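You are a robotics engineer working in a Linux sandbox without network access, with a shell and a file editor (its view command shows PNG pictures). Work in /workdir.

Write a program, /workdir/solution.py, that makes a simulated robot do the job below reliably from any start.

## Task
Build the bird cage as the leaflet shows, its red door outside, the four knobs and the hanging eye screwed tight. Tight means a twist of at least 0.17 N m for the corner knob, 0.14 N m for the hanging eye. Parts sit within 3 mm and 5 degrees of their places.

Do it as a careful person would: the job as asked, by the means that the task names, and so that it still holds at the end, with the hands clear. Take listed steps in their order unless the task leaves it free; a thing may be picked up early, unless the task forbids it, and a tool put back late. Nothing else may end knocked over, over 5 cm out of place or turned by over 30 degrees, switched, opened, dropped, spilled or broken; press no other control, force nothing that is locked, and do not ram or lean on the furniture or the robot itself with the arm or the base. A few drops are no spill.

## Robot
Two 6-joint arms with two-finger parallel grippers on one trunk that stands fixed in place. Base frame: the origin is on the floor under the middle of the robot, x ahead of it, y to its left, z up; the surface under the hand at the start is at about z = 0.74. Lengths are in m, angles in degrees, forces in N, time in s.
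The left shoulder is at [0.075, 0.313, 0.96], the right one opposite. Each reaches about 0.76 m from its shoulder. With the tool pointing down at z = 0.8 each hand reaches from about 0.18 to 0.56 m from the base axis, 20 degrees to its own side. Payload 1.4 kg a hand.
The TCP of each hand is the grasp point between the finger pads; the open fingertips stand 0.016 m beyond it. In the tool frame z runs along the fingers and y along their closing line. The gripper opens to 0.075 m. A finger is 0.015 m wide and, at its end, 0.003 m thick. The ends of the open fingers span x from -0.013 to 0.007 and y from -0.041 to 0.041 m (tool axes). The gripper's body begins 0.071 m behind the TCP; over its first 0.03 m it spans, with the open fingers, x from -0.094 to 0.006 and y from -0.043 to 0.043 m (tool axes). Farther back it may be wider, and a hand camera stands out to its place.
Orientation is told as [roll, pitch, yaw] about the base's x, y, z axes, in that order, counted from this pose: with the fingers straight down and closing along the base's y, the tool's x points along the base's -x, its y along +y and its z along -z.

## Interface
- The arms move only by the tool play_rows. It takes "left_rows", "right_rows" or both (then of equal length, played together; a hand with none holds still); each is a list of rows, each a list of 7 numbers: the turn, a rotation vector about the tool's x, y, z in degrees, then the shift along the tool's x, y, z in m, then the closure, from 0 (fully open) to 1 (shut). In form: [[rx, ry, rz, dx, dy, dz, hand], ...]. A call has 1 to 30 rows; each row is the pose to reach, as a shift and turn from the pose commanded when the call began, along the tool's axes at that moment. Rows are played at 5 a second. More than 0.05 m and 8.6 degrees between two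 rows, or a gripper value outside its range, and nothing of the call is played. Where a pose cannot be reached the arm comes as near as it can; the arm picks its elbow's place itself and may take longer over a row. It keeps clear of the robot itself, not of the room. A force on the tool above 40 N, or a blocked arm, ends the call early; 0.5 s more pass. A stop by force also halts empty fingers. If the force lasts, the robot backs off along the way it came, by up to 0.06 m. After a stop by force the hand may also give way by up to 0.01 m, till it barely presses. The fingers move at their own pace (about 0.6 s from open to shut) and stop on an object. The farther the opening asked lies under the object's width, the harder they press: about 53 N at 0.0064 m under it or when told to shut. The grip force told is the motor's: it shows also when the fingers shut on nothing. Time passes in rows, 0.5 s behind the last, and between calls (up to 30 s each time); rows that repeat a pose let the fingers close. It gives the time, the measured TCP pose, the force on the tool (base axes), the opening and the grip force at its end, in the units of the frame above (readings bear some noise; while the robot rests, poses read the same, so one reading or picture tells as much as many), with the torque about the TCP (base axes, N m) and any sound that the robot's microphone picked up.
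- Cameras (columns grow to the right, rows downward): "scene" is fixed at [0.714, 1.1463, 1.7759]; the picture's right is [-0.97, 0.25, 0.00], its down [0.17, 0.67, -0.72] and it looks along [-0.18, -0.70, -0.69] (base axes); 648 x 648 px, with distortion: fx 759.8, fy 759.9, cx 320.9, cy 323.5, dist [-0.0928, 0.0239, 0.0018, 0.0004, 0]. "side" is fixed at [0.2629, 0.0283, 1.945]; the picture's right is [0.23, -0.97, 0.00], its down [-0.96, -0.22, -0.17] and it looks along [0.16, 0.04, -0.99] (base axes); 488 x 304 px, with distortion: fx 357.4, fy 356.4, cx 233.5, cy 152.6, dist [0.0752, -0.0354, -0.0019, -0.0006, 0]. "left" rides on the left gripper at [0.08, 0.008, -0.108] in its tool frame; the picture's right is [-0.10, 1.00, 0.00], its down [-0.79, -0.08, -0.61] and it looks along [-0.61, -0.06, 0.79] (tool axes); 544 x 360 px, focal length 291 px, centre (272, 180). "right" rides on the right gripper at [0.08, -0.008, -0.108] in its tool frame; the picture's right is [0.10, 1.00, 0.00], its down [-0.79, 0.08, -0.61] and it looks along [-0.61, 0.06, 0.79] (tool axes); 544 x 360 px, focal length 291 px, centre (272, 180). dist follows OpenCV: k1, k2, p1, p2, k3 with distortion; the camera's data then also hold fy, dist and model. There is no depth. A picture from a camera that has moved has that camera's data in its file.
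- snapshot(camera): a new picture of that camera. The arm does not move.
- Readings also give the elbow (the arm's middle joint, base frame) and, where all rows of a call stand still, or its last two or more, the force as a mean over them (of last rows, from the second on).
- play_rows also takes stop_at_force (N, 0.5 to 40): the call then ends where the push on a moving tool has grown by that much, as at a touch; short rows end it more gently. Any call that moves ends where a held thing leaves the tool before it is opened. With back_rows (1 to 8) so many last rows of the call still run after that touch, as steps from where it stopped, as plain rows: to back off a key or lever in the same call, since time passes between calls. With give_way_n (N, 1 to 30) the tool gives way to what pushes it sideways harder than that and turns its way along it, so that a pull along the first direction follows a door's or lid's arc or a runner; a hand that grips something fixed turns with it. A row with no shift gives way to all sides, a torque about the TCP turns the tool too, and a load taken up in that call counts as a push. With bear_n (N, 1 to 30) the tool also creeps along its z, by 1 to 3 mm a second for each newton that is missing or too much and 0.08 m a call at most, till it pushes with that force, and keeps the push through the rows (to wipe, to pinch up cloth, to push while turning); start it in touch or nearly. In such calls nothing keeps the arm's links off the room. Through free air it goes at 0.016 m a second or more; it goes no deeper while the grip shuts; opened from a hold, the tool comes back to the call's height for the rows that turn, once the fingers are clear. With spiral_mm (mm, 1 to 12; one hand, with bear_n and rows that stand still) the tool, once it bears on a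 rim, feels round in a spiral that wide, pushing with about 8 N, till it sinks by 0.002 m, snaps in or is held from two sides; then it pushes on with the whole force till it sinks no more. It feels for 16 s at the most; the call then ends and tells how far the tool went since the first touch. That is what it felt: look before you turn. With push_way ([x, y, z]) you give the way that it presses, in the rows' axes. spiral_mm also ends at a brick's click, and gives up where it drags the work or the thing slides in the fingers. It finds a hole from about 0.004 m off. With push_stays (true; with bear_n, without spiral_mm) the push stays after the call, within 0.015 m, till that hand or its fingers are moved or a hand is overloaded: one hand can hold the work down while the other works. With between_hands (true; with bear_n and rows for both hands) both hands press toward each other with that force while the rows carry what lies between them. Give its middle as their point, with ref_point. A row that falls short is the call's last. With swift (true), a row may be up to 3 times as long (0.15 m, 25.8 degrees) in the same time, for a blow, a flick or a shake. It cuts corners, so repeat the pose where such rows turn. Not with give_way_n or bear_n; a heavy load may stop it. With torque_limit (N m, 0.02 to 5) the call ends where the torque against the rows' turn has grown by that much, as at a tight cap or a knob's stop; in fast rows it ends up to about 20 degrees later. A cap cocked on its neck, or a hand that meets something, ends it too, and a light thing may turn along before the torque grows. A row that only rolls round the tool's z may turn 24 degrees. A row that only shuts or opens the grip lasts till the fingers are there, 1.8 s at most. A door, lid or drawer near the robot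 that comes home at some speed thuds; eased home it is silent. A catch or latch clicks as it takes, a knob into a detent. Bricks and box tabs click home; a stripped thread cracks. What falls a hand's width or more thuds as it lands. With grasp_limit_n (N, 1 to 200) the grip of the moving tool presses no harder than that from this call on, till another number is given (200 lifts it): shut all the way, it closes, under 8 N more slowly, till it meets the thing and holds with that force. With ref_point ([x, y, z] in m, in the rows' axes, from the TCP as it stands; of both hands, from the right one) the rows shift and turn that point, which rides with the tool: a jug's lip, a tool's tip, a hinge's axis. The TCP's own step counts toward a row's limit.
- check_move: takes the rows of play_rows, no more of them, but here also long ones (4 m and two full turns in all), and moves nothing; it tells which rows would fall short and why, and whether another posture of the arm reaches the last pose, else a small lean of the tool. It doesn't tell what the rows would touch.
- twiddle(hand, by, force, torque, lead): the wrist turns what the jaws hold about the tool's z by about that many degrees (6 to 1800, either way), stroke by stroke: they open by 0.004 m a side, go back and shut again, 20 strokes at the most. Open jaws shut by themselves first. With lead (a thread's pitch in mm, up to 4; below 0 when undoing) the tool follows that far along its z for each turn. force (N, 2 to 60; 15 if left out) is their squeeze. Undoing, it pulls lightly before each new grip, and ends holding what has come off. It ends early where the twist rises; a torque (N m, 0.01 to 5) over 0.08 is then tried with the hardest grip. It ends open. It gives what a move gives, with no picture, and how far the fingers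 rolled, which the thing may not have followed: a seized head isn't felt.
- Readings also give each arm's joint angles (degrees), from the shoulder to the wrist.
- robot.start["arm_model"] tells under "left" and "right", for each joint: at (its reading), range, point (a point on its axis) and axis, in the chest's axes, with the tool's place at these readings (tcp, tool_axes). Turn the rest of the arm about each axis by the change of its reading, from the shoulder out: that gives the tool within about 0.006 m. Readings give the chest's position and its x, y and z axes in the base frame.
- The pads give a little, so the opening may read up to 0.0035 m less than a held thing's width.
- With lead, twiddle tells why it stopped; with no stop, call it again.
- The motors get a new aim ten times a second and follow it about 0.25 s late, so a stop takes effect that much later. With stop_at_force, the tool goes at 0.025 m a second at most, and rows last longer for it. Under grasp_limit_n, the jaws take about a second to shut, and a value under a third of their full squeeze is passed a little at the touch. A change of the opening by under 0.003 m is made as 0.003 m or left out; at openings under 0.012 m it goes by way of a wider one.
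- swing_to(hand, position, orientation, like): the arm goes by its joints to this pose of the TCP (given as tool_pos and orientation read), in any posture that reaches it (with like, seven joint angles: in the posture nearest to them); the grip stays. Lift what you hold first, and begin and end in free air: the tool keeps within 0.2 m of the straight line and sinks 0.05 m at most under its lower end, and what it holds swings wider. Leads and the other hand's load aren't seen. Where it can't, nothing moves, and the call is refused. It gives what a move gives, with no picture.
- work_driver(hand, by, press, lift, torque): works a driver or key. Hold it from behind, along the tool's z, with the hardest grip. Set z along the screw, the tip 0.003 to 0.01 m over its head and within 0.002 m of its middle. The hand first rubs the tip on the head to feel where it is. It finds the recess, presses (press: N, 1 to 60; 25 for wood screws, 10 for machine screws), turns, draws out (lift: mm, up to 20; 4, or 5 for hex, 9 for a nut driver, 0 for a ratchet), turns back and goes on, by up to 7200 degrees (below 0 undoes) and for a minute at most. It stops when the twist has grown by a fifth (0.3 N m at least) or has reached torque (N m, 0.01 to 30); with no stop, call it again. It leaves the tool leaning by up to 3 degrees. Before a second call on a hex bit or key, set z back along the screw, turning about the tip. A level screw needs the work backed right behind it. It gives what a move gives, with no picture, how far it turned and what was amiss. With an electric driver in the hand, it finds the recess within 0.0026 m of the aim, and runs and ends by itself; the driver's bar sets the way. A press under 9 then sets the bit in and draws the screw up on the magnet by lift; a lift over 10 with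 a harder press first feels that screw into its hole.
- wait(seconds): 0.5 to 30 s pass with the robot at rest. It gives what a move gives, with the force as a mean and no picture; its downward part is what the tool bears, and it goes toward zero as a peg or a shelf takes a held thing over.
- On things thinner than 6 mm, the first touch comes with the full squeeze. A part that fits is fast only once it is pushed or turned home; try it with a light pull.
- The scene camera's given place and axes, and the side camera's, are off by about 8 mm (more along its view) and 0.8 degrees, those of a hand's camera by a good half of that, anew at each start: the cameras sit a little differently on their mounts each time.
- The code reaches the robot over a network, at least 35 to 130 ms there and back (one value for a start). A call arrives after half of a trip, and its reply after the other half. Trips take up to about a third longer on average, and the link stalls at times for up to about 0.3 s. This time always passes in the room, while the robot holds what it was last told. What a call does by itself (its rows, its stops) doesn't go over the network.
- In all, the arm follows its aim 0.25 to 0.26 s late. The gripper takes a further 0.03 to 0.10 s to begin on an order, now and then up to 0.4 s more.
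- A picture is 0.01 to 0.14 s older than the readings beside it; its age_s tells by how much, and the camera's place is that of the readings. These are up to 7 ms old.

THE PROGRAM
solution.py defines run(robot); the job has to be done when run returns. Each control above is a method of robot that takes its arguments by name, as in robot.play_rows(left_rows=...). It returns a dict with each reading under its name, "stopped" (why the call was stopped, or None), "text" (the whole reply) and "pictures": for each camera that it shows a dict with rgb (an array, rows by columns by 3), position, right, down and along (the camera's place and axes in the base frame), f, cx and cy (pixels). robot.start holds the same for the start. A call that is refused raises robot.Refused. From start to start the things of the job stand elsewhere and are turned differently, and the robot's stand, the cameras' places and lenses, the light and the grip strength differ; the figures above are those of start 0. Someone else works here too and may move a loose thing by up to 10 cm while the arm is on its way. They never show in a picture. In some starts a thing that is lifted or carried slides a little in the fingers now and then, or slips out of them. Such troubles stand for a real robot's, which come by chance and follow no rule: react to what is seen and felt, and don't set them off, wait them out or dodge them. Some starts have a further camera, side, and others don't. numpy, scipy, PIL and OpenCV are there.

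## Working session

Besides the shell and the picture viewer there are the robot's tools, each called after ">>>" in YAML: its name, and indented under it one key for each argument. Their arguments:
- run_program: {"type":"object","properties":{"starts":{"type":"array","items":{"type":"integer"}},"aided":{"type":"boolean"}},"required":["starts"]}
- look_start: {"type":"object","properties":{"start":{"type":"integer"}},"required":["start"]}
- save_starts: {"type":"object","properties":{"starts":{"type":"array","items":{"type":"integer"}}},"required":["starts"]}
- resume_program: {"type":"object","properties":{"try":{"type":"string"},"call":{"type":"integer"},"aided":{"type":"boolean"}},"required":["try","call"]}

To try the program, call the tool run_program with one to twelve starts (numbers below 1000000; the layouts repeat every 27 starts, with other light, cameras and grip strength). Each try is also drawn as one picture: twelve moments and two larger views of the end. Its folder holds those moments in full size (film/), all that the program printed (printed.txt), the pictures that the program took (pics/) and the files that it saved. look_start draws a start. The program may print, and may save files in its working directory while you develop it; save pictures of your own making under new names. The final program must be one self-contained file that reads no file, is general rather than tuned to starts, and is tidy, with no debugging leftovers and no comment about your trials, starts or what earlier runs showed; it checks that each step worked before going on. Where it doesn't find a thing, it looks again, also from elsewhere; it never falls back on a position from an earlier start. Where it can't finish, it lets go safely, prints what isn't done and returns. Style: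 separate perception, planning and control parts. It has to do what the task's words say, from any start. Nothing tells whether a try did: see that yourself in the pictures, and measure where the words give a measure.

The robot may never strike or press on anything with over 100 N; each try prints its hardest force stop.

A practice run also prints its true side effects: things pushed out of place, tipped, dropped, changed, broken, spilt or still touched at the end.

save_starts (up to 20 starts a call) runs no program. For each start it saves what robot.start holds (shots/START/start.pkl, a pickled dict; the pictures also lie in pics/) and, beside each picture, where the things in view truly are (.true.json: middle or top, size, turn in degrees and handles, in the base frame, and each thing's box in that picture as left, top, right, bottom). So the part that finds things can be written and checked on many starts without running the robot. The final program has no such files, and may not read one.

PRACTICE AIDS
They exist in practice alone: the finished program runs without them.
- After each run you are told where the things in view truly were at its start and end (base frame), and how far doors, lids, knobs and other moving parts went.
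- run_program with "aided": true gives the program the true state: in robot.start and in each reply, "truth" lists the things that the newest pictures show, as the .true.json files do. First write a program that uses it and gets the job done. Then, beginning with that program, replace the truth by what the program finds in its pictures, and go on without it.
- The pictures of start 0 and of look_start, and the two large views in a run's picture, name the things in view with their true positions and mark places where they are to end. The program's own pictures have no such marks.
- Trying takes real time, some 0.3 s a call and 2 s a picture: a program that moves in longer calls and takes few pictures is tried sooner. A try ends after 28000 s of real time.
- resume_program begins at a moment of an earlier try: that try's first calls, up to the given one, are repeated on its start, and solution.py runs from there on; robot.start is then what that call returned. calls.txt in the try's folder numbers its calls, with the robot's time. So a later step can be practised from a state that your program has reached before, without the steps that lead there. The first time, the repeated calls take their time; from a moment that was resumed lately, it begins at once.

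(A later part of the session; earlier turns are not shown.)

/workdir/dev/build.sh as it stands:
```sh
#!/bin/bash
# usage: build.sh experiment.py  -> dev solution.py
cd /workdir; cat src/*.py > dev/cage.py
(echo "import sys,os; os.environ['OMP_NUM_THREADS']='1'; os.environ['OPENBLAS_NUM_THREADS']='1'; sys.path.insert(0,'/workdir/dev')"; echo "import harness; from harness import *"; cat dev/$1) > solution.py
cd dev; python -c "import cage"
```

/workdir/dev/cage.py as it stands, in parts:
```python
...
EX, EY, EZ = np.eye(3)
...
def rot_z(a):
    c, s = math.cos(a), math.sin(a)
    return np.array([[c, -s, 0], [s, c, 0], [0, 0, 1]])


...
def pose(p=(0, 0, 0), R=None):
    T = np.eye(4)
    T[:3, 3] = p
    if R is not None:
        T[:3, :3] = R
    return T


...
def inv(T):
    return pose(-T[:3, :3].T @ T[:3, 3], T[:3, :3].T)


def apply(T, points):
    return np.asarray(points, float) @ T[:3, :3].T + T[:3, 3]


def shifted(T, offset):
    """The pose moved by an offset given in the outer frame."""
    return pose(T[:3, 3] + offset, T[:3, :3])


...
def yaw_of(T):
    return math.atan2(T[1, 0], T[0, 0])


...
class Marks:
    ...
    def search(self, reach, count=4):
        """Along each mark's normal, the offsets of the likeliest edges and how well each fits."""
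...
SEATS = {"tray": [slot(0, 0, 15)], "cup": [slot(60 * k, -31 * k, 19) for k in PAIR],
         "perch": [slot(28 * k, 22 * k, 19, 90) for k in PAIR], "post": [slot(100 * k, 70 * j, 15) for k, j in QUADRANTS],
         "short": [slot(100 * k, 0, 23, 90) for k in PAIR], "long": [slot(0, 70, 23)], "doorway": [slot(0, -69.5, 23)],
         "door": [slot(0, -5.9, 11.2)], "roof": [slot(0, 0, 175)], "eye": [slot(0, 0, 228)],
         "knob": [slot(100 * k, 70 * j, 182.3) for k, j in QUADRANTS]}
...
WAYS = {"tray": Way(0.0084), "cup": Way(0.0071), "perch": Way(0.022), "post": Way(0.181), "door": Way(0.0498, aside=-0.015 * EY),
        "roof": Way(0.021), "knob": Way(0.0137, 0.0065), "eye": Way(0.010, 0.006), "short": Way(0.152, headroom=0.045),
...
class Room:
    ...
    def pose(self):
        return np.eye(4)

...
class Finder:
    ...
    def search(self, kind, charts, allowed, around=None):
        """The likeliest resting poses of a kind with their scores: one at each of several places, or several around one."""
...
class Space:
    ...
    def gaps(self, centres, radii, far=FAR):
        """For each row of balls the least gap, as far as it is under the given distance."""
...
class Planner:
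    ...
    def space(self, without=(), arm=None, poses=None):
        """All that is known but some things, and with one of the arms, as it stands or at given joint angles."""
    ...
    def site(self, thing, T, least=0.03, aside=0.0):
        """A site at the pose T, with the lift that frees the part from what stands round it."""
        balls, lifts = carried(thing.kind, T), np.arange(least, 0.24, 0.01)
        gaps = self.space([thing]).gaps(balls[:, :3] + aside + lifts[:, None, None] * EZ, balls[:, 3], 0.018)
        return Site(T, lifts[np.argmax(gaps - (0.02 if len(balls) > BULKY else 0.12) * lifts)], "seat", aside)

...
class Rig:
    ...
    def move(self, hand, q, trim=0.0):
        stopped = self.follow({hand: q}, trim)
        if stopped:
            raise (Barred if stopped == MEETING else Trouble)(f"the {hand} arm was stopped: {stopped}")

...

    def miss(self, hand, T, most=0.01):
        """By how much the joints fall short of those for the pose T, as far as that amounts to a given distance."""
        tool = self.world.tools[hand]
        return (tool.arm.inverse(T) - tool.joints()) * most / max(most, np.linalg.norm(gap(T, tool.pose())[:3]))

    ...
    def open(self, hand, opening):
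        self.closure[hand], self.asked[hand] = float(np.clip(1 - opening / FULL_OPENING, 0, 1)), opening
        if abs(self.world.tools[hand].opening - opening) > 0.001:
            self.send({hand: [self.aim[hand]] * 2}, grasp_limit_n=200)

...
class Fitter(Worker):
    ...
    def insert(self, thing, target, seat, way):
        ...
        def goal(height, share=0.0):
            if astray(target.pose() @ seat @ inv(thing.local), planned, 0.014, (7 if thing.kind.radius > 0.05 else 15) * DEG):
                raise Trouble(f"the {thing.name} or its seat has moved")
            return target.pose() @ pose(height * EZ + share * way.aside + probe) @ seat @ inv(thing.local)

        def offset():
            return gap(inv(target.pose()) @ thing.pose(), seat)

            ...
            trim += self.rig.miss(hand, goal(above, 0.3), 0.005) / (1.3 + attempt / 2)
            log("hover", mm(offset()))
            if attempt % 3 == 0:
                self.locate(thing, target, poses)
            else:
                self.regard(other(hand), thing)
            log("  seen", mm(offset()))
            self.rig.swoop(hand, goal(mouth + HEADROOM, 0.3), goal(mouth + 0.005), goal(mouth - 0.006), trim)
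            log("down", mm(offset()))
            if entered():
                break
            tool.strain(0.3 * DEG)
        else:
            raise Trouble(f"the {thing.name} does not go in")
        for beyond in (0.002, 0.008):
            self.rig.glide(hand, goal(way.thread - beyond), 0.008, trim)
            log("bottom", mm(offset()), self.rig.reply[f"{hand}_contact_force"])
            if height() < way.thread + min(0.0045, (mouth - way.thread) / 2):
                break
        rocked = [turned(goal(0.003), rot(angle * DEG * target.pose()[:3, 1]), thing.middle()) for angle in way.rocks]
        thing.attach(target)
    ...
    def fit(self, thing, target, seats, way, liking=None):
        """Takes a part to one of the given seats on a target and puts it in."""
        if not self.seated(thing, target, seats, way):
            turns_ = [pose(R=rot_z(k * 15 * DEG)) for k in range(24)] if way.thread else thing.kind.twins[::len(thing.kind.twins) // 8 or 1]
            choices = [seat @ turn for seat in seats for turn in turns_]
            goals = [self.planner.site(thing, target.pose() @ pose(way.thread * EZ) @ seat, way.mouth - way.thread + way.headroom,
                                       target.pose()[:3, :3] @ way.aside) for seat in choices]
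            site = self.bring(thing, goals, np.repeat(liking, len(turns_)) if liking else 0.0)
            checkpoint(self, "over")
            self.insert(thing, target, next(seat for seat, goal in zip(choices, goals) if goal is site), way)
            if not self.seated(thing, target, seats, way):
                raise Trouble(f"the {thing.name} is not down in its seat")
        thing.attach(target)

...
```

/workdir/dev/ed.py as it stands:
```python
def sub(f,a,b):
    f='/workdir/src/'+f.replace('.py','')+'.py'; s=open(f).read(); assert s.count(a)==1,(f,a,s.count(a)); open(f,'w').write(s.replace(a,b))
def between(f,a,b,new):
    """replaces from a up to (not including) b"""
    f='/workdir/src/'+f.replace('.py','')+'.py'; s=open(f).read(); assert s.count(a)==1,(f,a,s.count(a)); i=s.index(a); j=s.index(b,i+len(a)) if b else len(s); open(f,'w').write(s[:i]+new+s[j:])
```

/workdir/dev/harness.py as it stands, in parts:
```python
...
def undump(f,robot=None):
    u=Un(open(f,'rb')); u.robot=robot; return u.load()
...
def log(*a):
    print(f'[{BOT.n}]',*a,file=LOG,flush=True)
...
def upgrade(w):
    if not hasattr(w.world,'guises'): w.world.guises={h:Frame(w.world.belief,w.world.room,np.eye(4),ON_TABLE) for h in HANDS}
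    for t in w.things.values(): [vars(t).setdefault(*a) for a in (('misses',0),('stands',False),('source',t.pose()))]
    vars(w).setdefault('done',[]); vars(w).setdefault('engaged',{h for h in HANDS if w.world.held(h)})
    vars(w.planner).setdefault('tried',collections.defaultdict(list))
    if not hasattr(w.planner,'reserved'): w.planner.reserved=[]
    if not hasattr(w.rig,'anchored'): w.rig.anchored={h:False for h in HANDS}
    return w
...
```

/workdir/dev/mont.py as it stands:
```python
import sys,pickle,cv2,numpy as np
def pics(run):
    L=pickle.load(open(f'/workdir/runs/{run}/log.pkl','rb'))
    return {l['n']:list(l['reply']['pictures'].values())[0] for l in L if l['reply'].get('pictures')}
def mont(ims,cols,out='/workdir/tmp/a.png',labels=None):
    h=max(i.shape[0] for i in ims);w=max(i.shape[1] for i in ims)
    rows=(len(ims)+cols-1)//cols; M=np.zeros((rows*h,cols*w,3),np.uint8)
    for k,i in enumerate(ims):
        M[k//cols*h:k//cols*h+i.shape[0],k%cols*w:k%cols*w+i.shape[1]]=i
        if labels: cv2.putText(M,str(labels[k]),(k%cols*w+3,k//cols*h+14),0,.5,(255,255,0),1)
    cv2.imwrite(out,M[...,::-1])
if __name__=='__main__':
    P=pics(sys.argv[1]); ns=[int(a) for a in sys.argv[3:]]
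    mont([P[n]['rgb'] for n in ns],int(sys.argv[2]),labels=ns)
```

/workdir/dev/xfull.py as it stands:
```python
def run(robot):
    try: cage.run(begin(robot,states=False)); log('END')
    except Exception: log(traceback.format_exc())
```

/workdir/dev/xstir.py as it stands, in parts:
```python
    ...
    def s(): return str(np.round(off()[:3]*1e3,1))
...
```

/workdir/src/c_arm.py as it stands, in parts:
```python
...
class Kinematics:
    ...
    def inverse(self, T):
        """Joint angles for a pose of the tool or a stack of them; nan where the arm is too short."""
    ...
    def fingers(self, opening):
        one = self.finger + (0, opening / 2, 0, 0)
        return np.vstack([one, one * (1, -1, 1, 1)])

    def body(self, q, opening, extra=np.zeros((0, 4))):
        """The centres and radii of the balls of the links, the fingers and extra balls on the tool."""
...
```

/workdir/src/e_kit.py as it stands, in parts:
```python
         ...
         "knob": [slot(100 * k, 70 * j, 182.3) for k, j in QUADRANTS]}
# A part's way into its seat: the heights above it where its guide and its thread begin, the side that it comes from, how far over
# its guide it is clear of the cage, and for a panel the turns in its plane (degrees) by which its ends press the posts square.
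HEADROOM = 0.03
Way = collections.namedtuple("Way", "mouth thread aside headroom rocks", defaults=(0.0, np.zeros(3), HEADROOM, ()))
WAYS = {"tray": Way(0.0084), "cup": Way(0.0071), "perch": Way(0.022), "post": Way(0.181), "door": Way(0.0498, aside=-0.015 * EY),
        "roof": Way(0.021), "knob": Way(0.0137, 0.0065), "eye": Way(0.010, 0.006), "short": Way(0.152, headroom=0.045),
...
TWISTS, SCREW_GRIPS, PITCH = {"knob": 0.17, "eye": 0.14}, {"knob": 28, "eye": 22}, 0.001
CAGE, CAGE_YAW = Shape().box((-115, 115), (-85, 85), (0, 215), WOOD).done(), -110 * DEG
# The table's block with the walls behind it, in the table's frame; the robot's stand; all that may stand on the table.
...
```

```bash
cd /workdir/dev; sed -n 1,138p ../src/c_arm.py | grep -n "finger\|FINGER" | head -20; cat > /tmp/t.py <<'E'
from env import *
import glob,re
for r in sorted(glob.glob('/workdir/runs/04[67]_*')):
    L=[l.rstrip() for l in open(r+'/log.txt') if not l.startswith('    see')]
    name=None
    for i,l in enumerate(L):
        m=re.search(r'route (eye|knob \d|\w+)',l)
        if m: name=m.group(1)
        m=re.search(r'\[(\d+)\] CHECKPOINT over',l)
        if m and (name=='eye' or name.startswith('knob')):
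            zs=[]
            for k in L[i+1:]:
                if 'route' in k or 'strokes' in k: break
                d=re.search(r' down \[([-\d. |]+)\]',k)
                if d: zs.append(float(d.group(1).split()[2]))
            if name!='eye' and len(zs)<3: continue
            w=upgrade(undump(f'{r}/ck/{m.group(1)}.pkl')); th=w.things[name]; tool=th.parent; base=w.things['base']; kind=name.split()[0]
            loc=inv(base.pose())@th.pose(); seat=min(SEATS[kind],key=lambda s:np.linalg.norm(s[:2,3]-loc[:2,3]))@pose(R=rot_z(yaw_of(loc)))
            sp=w.planner.space([th]); T=base.pose()@pose(WAYS[kind].thread*EZ)@seat@inv(th.local); q=tool.arm.inverse(T)
            c,rad=tool.arm.body(q,tool.opening); g=np.array([sp.gaps(c[:,[j]],rad[[j]])[0] for j in range(len(rad))]); j=g.argmin()
            G=inv(th.local); f=tool.arm.fingers(tool.opening); low=(apply(G,f[:,:3])[:,2]-f[:,3]).min()
            print(r[-3:],name,tool.hand[0],(th.grasp.centre[2]*1e3),'gap %.1f'%(g[j]*1e3),'ball',np.round(apply(inv(T),c[0,j])*1e3),'low %.1f'%(low*1e3),'x_up %.2f'%G[2,0],'p%.0f'%math.degrees(math.acos(-G[2,2])),'close',np.round((seat@G)[:2,1],1),'n',len(zs),'zmin',min(zs) if zs else None)
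E
PYTHONPATH=. python /tmp/t.py
```

```text
9:# A finger's profile in mm: z, x of the straight edge, x of the flared edge, thickness, pad's setback.
10:FINGER = np.array([
20:    """The tool leaning by pitch from straight down toward the heading yaw, rolled about its fingers."""
51:        finger = []
53:            front, back, thick = (np.interp(-z, -FINGER[:, 0], FINGER[:, k]) for k in (1, 2, 3))
55:            finger += chain((front - thick / 2, thick / 2, z), (back + thick / 2, thick / 2, z), thick / 2, count)
56:        self.finger = np.array(finger + [(-6, 12, -72, 13), (-44, 12, -72, 13), (-80, 12, -72, 13)]) * MM
118:    def fingers(self, opening):
119:        one = self.finger + (0, opening / 2, 0, 0)
123:        """The centres and radii of the balls of the links, the fingers and extra balls on the tool."""
125:        balls = np.vstack([self.balls, self.fingers(opening), extra])Traceback (most recent call last):
  File "/tmp/t.py", line 1, in <module>
    from env import *
  File "/workdir/dev/env.py", line 6, in <module>
    import cage,harness
  File "/workdir/dev/cage.py", line 13, in <module>
    import cv2
ModuleNotFoundError: No module named 'cv2'
```

```bash
cd /workdir/dev; sed -n 9,16p ../src/c_arm.py; sed -n 45,58p ../src/c_arm.py; PYTHONPATH=.:$PYTHONPATH python /tmp/t.py
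```

```text
# A finger's profile in mm: z, x of the straight edge, x of the flared edge, thickness, pad's setback.
FINGER = np.array([
    (13.8, 6.6, -5.4, 2.5, 0.2), (10.8, 6.5, -7.7, 3.3, 0.15), (5.8, 6.4, -12.4, 4.2, 0.15), (-2.2, 6.4, -19.8, 5.65, 0.35),
    (-12.2, 6.5, -28.2, 7.4, 0.9), (-22.2, 6.7, -37.1, 11.4, 1.5), (-32.2, 6.7, -44.8, 15.55, 1.8),
    (-44.2, 6.8, -53.5, 20.6, 1.9), (-56.0, 6.8, -88.0, 24.0, 1.9)])
# The links' masses: link, centre of mass, kg.
MASSES = ((1, (0, 0, 0.13), 0.6), (2, (-0.05, 0, 0.12), 0.6), (3, (0, 0, 0.04), 0.35), (5, (0, 0, 0), 0.35),
          (6, (-0.04, 0, -0.11), 0.7))
        body = [(x, y, -84, 20) for x in (-77, -44, -11) for y in (-27, 0, 27)] + [(-44, 0, z, 31) for z in (-118, -145, -172)]
        body += [(-82, 0, -110, 16), (88, 8 * self.side, -118, 19)] + chain((-8, 0, -121), (70, 7 * self.side, -119), 7, 8)
        links = [(1, chain((0, 0, 60), (0, 0, 264), 47, 5)), (2, chain((-45, 0, 30), (-60, 0, 215), 38, 6)),
                 (3, [(0, -12, 0, 36), (0, 12, 0, 36), (-52, 0, 30, 26), (-60, 0, 72, 36)]), (6, body)]
        self.link = np.concatenate([np.full(len(balls), link) for link, balls in links])
        self.balls = np.vstack([balls for _, balls in links]) * MM
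        finger = []
        for z in (12.8, 9.5, 5.8, 1.5, -4, -11, -20, -31, -44, -57):
            front, back, thick = (np.interp(-z, -FINGER[:, 0], FINGER[:, k]) for k in (1, 2, 3))
            count = int((front - back) / max(thick, 5)) + 1
            finger += chain((front - thick / 2, thick / 2, z), (back + thick / 2, thick / 2, z), thick / 2, count)
        self.finger = np.array(finger + [(-6, 12, -72, 13), (-44, 12, -72, 13), (-80, 12, -72, 13)]) * MM

    def frames(self, q):
243 eye r 5.0 gap -0.2 ball [-10.  11.   6.] low -42.4 x_up 0.87 p61 close [1.  0.1] n 9 zmin 8.9
243 eye l 28.3 gap 11.3 ball [ 5.  3. 13.] low 15.4 x_up -0.52 p32 close [-0.9  0.5] n 1 zmin 4.0
254 knob 3 l 9.000000000000002 gap 5.4 ball [  5. -13.  13.] low -0.0 x_up -1.00 p89 close [-0.5  0.9] n 6 zmin 9.6
254 eye r 28.3 gap 11.8 ball [-5.  3. 13.] low 15.8 x_up 0.51 p31 close [-0.5  0.9] n 2 zmin 5.2
256 knob 3 r 9.000000000000002 gap 7.9 ball [ 5. 13. 13.] low 2.1 x_up -0.69 p44 close [-0. -1.] n 3 zmin 8.4
256 eye r 5.0 gap -0.5 ball [ -7. -10.   9.] low -43.1 x_up 0.87 p60 close [1. 0.] n 9 zmin 10.1
256 eye l 28.3 gap 19.8 ball [  5. -17.  13.] low 18.6 x_up -0.50 p30 close [-1.   0.3] n 1 zmin 3.7
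261 knob 3 l 9.000000000000002 gap 7.4 ball [ -5. -13.  13.] low -7.2 x_up 0.68 p43 close [ 0.2 -1. ] n 4 zmin 9.4
261 eye r 5.0 gap 1.7 ball [  5. -11.  13.] low -4.7 x_up -1.00 p90 close [-0.9 -0.5] n 6 zmin 7.2
262 eye r 5.0 gap 1.2 ball [  5. -10.  13.] low -4.8 x_up -0.97 p76 close [-0.2 -1. ] n 2 zmin 5.1
263 eye r 5.0 gap 0.4 ball [  5. -11.   9.] low -7.0 x_up -0.96 p75 close [-0.3 -1. ] n 1 zmin 7.6
264 eye r 5.0 gap 0.5 ball [-10. -11.   6.] low -41.8 x_up 0.87 p61 close [1. 0.] n 9 zmin 9.1
264 eye r 5.0 gap 2.7 ball [  5. -11.  13.] low -5.0 x_up -0.95 p73 close [-0.2 -1. ] n 1 zmin 5.7
265 eye r 5.0 gap 1.5 ball [  3. -12.  -4.] low -7.3 x_up -1.00 p92 close [-0.8 -0.5] n 1 zmin 4.8
266 eye r 5.0 gap 2.1 ball [ 5. 11. 13.] low -3.3 x_up -1.00 p88 close [-0.8 -0.5] n 1 zmin 4.4
269 knob 4 l 9.000000000000002 gap 5.6 ball [-14.  14.   2.] low -37.8 x_up 0.88 p61 close [0.9 0.5] n 3 zmin 6.7
269 eye l 28.3 gap 11.0 ball [ 5.  3. 13.] low 14.8 x_up -0.68 p43 close [-0.9  0.5] n 1 zmin 4.3
270 eye l 28.3 gap 10.0 ball [ 5.  3. 13.] low 14.6 x_up -0.51 p31 close [-0.9  0.5] n 1 zmin 5.1
271 knob 2 r 9.000000000000002 gap 5.4 ball [  5. -13.  13.] low 2.1 x_up -0.70 p44 close [-0.2 -1. ] n 3 zmin 9.1
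271 eye l 28.3 gap 10.6 ball [ 5. -3. 13.] low 15.9 x_up -0.52 p31 close [-0.9  0.5] n 1 zmin 4.9
272 knob 1 l 9.000000000000002 gap 9.1 ball [ 5. 13. 13.] low 2.6 x_up -0.69 p44 close [-0.9  0.5] n 3 zmin 8.1
272 eye r 5.0 gap 0.3 ball [ 5. 10. 13.] low -8.1 x_up -0.97 p76 close [-0.3 -1. ] n 9 zmin 8.7
272 eye r 5.0 gap 1.8 ball [  5. -11.  13.] low -5.0 x_up -0.97 p76 close [-0.2 -1. ] n 1 zmin 4.9
273 knob 4 l 9.000000000000002 gap 6.6 ball [  5. -13.  13.] low 0.7 x_up -0.96 p75 close [-0.7  0.7] n 5 zmin 9.0
273 eye l 28.3 gap 14.4 ball [  88.    8. -118.] low 18.5 x_up -0.98 p78 close [-0.9  0.5] n 1 zmin 4.6
274 eye l 28.3 gap 16.8 ball [5. 4. 9.] low 19.7 x_up -0.98 p78 close [-1.   0.3] n 9 zmin 8.0
274 eye l 28.3 gap 16.8 ball [  88.    8. -118.] low 20.1 x_up -0.98 p79 close [-0.9  0.4] n 9 zmin 8.9
274 eye r 28.3 gap 11.5 ball [ 5.  3. 13.] low 15.2 x_up -0.68 p43 close [-0.5 -0.9] n 1 zmin 4.6
275 eye r 5.0 gap 2.2 ball [  5. -11.  13.] low -4.8 x_up -1.00 p90 close [-0.9 -0.4] n 2 zmin 4.7
276 eye l 28.3 gap 13.2 ball [  88.    8. -118.] low 21.8 x_up -1.00 p90 close [-1. -0.] n 1 zmin 4.6
277 eye r 5.0 gap 0.5 ball [ 5. 10. 13.] low -8.3 x_up -0.96 p75 close [-0.2 -1. ] n 9 zmin 9.1
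277 eye r 5.0 gap 2.7 ball [-10.  11.   6.] low -41.1 x_up 0.88 p62 close [1.  0.1] n 1 zmin 4.6
278 knob 2 r 9.000000000000002 gap 6.2 ball [  5. -13.  13.] low 0.2 x_up -0.93 p69 close [ 0.2 -1. ] n 9 zmin 14.3
278 knob 2 r 9.000000000000002 gap 6.2 ball [  5. -13.  13.] low 0.2 x_up -0.93 p69 close [ 0.3 -1. ] n 9 zmin 13.0
278 knob 3 l 9.000000000000002 gap 6.9 ball [  5. -13.  13.] low 0.9 x_up -0.96 p74 close [-1.   0.3] n 4 zmin 7.2
278 eye r 5.0 gap 0.9 ball [  5. -10.  13.] low -5.6 x_up -0.96 p74 close [-0.2 -1. ] n 9 zmin 7.9
279 eye r 5.0 gap 2.8 ball [ 5. 10. 13.] low -3.9 x_up -1.00 p90 close [-0.9 -0.5] n 1 zmin 7.5
283 eye r 5.0 gap 1.3 ball [-10. -11.   6.] low -42.0 x_up 0.87 p61 close [1. 0.] n 9 zmin 8.3
283 eye l 28.3 gap 18.6 ball [ 5. 17. 13.] low 17.3 x_up -0.49 p29 close [-1.   0.3] n 1 zmin 3.9
287 eye r 5.0 gap 0.8 ball [  5. -11.   9.] low -6.4 x_up -0.97 p75 close [-0.3 -1. ] n 1 zmin 6.1
```

```bash
cd /workdir/dev; cat > /tmp/e.py <<'E'
from ed import *
sub('k_fit','''            log("down", mm(offset()))
''','''            log("down", mm(offset()))
            if way.stir and offset()[2] > mouth - 0.004:
                self.rig.stir(hand, goal(mouth - 0.006), way.stir, trim)
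                log("stirred", mm(offset()))
''')
sub('k_fit','''            goals = [self.planner.site(thing, target.pose() @ pose(way.thread * EZ) @ seat, way.mouth - way.thread + way.headroom,
                                       target.pose()[:3, :3] @ way.aside) for seat in choices]''','''            low = max(way.thread - 0.0015, 0)
            goals = [self.planner.site(thing, target.pose() @ pose(low * EZ) @ seat, way.mouth - low + way.headroom,
                                       target.pose()[:3, :3] @ way.aside) for seat in choices]''')
sub('i_ctrl','''    def miss(self, hand, T, most=0.01):''','''    def stir(self, hand, T, radius, trim):
        """Takes the tool out from a pose, twice round it on a level circle, and back."""
        steps = [rot_z(5 * math.pi * share) @ EX * radius * min(3 * share, 1, 5 - 5 * share) for share in np.arange(1, 25) / 24]
        self.move(hand, self.world.tools[hand].arm.inverse(np.array([shifted(T, step) for step in steps])), trim)

    def miss(self, hand, T, most=0.01):''')
between('e_kit',"# A part's way into its seat","TWISTS, SCREW_GRIPS",'''# A part's way into its seat: the heights above it where its guide and its thread begin, the side that it comes from, how far over
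# its guide it is clear of the cage, the circle that works it down a chamfer, and the turns (degrees) by which a panel's ends press
# the posts square.
HEADROOM = 0.03
Way = collections.namedtuple("Way", "mouth thread aside headroom stir rocks", defaults=(0.0, np.zeros(3), HEADROOM, 0.0, ()))
WAYS = {"tray": Way(0.0084), "cup": Way(0.0071), "perch": Way(0.022, stir=0.0025), "post": Way(0.181), "roof": Way(0.021),
        "door": Way(0.0498, aside=-0.015 * EY), "knob": Way(0.0137, 0.0065, stir=0.0035), "eye": Way(0.010, 0.006, stir=0.0035),
        "short": Way(0.152, headroom=0.045), **dict.fromkeys(("long", "doorway"), Way(0.152, headroom=0.045, rocks=(-3, 3)))}
''')
E
cat ed.py; PYTHONPATH=.:$PYTHONPATH python /tmp/e.py; grep -n "A part's way" -A10 ../src/e_kit.py | cut -c1-150; ./build.sh xfull.py; cd ../runs;  python - <<'E'
L=[l.rstrip() for l in open('047_start270/log.txt') if not l.startswith('    see')]
a=[i for i,l in enumerate(L) if 'route tray' in l and 'seat' in l][0]; b=[i for i,l in enumerate(L) if 'CHECKPOINT tray' in l][-1]
for l in L[a:b]:
    if any(w in l for w in('route','hold','down','TROUBLE','seen','left [')): print(l[:120])
E
```

```text
def sub(f,a,b):
    f='/workdir/src/'+f.replace('.py','')+'.py'; s=open(f).read(); assert s.count(a)==1,(f,a,s.count(a)); open(f,'w').write(s.replace(a,b))
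def between(f,a,b,new):
    """replaces from a up to (not including) b"""
    f='/workdir/src/'+f.replace('.py','')+'.py'; s=open(f).read(); assert s.count(a)==1,(f,a,s.count(a)); i=s.index(a); j=s.index(b,i+len(a)) if b else len(s); open(f,'w').write(s[:i]+new+s[j:])
251:# A part's way into its seat: the heights above it where its guide and its thread begin, the side that it comes from, how far over
252-# its guide it is clear of the cage, the circle that works it down a chamfer, and the turns (degrees) by which a panel's ends press
253-# the posts square.
254-HEADROOM = 0.03
255-Way = collections.namedtuple("Way", "mouth thread aside headroom stir rocks", defaults=(0.0, np.zeros(3), HEADROOM, 0.0, ()))
256-WAYS = {"tray": Way(0.0084), "cup": Way(0.0071), "perch": Way(0.022, stir=0.0025), "post": Way(0.181), "roof": Way(0.021),
257-        "door": Way(0.0498, aside=-0.015 * EY), "knob": Way(0.0137, 0.0065, stir=0.0035), "eye": Way(0.010, 0.006, stir=0.0035),
258-        "short": Way(0.152, headroom=0.045), **dict.fromkeys(("long", "doorway"), Way(0.152, headroom=0.045, rocks=(-3, 3)))}
259-TWISTS, SCREW_GRIPS, PITCH = {"knob": 0.17, "eye": 0.14}, {"knob": 28, "eye": 22}, 0.001
260-CAGE, CAGE_YAW = Shape().box((-115, 115), (-85, 85), (0, 215), WOOD).done(), -110 * DEG
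261-# The table's block with the walls behind it, in the table's frame; the robot's stand; all that may stand on the table.
[131] route tray 1.5 l[-28,-22,19]p45>seat
[141] hold [-0.2 -0.2 -0.6 | 0.4 -0.0 0.4]
[144] hold [-0.2 -0.2 0.2 | 0.3 -0.0 -0.0]
[151]   seen [-2.4 1.1 20.7 | 0.2 0.6 -0.1]
[152] down [0.7 -1.8 8.3 | -0.4 -0.4 0.1]
[154]   seen [-0.5 -2.0 8.2 | -0.6 -0.4 -0.1]
[156]   seen [0.9 -0.1 17.2 | -0.0 0.1 -0.1]
[157] down [2.5 -3.4 9.0 | -0.8 -0.7 0.0]
[159]   seen [3.3 -4.3 8.8 | -0.7 -0.5 -0.3]
[161]   seen [0.2 -0.2 17.1 | -0.3 -0.1 -0.2]
[162] down [3.7 -3.9 8.6 | -0.5 -1.0 -0.1]
[164]   seen [4.8 -5.7 8.7 | 0.1 0.4 -3.1]
[168]   seen [-1.5 0.6 16.4 | 0.2 0.0 -0.1]
[169] down [3.1 0.1 6.9 | -0.1 -0.5 0.4]
[171]   seen [3.4 0.1 7.2 | -0.3 -0.5 0.5]
[173]   seen [-0.9 -0.1 17.0 | 0.1 0.1 0.1]
[174] down [1.7 -4.6 8.8 | -1.1 -0.7 0.2]
[176]   seen [2.1 -5.3 9.1 | -1.2 -0.3 -0.2]
[178]   seen [0.6 -0.9 16.5 | -0.2 0.1 0.0]
[179] down [3.8 -4.9 8.8 | -0.8 -0.7 -0.0]
[181]   seen [4.2 -5.6 9.7 | -0.8 -0.4 -0.4]
[185]   seen [-0.7 1.0 16.3 | 0.1 0.3 -0.3]
[186] down [2.6 -0.1 6.0 | -0.4 -0.8 0.2]
[188]   seen [2.5 -0.5 6.9 | -0.3 -0.8 0.2]
[190]   seen [1.1 -3.0 15.4 | -0.7 1.2 -3.5]
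[190] TROUBLE the tray or its seat has moved
[193] route tray 11.1 l[-28,-22,19]p88>air r[28,22,19]p89>air l[-28,-22,19]p45>seat
[195] hold [0.0 0.0 -0.9 | -0.4 0.1 1.0]
[207] hold [-0.3 0.4 -0.4 | 0.2 -0.0 -0.1]
[218] hold [-0.0 0.1 -0.2 | 0.1 0.1 -0.1]
[225]   seen [-1.7 -0.3 19.7 | 0.4 0.6 0.0]
[226] down [0.6 -1.7 8.1 | -0.5 -0.1 0.1]
[228]   seen [0.6 -1.8 8.2 | -0.9 0.1 -0.0]
[230]   seen [-0.2 0.5 16.6 | -0.0 0.2 -0.2]
[231] down [1.4 -0.6 6.6 | 0.1 -0.6 0.3]
[233]   seen [1.9 -0.6 7.0 | 0.0 -0.5 0.4]
[235]   seen [-0.5 -0.5 17.5 | 0.1 0.1 -0.1]
[236] down [3.7 -5.4 9.1 | -1.1 -0.8 0.2]
[238]   seen [3.9 -5.7 9.4 | -1.2 -0.5 -0.1]
[242]   seen [0.9 0.9 16.1 | -0.1 0.1 0.1]
[243] down [4.8 -3.6 8.8 | -0.8 -1.1 0.2]
[245]   seen [5.4 -5.1 8.9 | 0.4 0.7 -2.7]
[247]   seen [-1.6 0.1 16.5 | 0.1 -0.1 0.1]
[248] down [1.0 -3.9 8.4 | -1.0 -0.6 0.2]
[250]   seen [2.1 -5.4 8.6 | -1.7 -0.4 -1.3]
[252]   seen [0.9 -1.4 17.3 | -0.1 0.2 -0.4]
[253] down [1.8 -0.8 6.2 | 0.1 -0.3 0.4]
[255]   seen [1.9 -0.1 6.7 | 0.5 -0.0 0.9]
[259]   seen [-1.2 1.0 17.5 | 0.1 0.1 -0.3]
[260] down [1.8 -2.1 8.5 | -0.8 -0.9 0.4]
[262]   seen [1.9 -3.1 8.6 | -0.6 0.4 -1.8]
[262] TROUBLE the tray or its seat has moved
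[266] route tray 11.3 l[-28,-22,19]p83>air r[28,22,19]p71>air l[-28,-22,19]p45>seat
[269] hold [-0.3 -0.1 -0.0 | 0.2 -0.1 0.3]
[280] hold [0.1 0.0 -1.1 | -0.1 0.4 -0.3]
[293] hold [0.6 0.0 -0.3 | -0.0 0.2 -0.1]
[300]   seen [-1.5 -0.4 22.0 | 0.1 0.4 -0.2]
[301] down [-0.2 -0.6 2.2 | -0.1 0.1 -0.3]
[303]   seen [-0.5 0.1 2.2 | -0.2 0.5 -0.2]
[306]   seen [0.3 -0.0 1.6 | -0.2 -0.1 0.0]
[310]   left [1.1 -0.1 1.0 | 0.2 -0.0 0.1] ERR [0.2 0.3 1. ] tilt e0.2 t0 yaw e0.1 t0 true [ 0.9 -0.5 28. ]
```

```bash
cd /workdir; ls; ls runs | tail -20; cat dev/build.sh; cat dev/final.py; wc src/*.py; cat tmp/mem.txt | tail -3
```

```text
dev
pics
runs
shots
solution.py
src
start0
tmp
046_start265
046_start266
046_start269
047_start270
047_start271
047_start272
047_start273
047_start274
047_start275
047_start276
047_start277
047_start278
047_start279
047_start283
047_start287
048_start278
049_start278
050_start278
051_start283
052_start283
#!/bin/bash
# usage: build.sh experiment.py  -> dev solution.py
cd /workdir; cat src/*.py > dev/cage.py
(echo "import sys,os; os.environ['OMP_NUM_THREADS']='1'; os.environ['OPENBLAS_NUM_THREADS']='1'; sys.path.insert(0,'/workdir/dev')"; echo "import harness; from harness import *"; cat dev/$1) > solution.py
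cd dev; python -c "import cage"
"""makes the self-contained solution from src/, without the debugging statements"""
import ast,glob,sys,builtins,symtable
text=''.join(open(f).read() for f in sorted(glob.glob('/workdir/src/*.py'))); lines=text.split('\n'); drop=set()
for n in ast.walk(ast.parse(text)):
    if isinstance(n,ast.Expr) and isinstance(n.value,ast.Call) and getattr(n.value.func,'id','') in('log','checkpoint'): drop|=set(range(n.lineno-1,n.end_lineno))
out='\n'.join(l for i,l in enumerate(lines) if i not in drop and not l.endswith('# dev'))
tree=ast.parse(out); ns={}; exec(compile(out,'solution','exec'),ns)
def walk(t):
    for s in t.get_symbols():
        if s.is_global() and s.is_referenced() and s.get_name() not in ns and not hasattr(builtins,s.get_name()): print('UNDEFINED',s.get_name(),'in',t.get_name())
    for c in t.get_children(): walk(c)
walk(symtable.symtable(out,'s','exec'))
loads={n.id for n in ast.walk(tree) if isinstance(n,ast.Name) and isinstance(n.ctx,ast.Load)}|{n.attr for n in ast.walk(tree) if isinstance(n,ast.Attribute) and isinstance(n.ctx,ast.Load)}
for n in ast.walk(tree):
    if isinstance(n,(ast.FunctionDef,ast.ClassDef)) and n.name not in loads and n.name not in('run',) and not n.name.startswith('__'): print('UNUSED',n.name)
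    if isinstance(n,ast.FunctionDef):
        ld={m.id for m in ast.walk(n) if isinstance(m,ast.Name) and isinstance(m.ctx,ast.Load)}
        for v in {m.id for m in ast.walk(n) if isinstance(m,ast.Name) and isinstance(m.ctx,ast.Store)}|{a.arg for a in n.args.args}:
            if v not in ld and v not in('_','self'): print('UNUSED VAR',v,'in',n.name)
for k in ns:
    if k not in loads and not k.startswith('__') and k!='run': print('UNUSED GLOBAL',k)
open(sys.argv[1] if len(sys.argv)>1 else '/workdir/solution.py','w').write(out); print(out.count('\n'),'lines; longest',max(map(len,out.split('\n'))))
   138    554   3647 src/a_geom.py
   142   1136   8625 src/b_shape.py
   138   1097   7413 src/c_arm.py
   337   2611  20640 src/d_see.py
   266   2133  14521 src/e_kit.py
   437   2620  23032 src/f_world.py
   261   1966  16902 src/g_find.py
   595   4394  36501 src/h_plan.py
   210   1259  11217 src/i_ctrl.py
   397   2428  23298 src/j_job.py
   227   1518  13175 src/k_fit.py
   153    767   7406 src/l_job.py
  3301  22483 186377 total
09:18:53 426 3558 0.01
09:19:23 430 3554 0.07
09:19:53 418 3565 0.04
```

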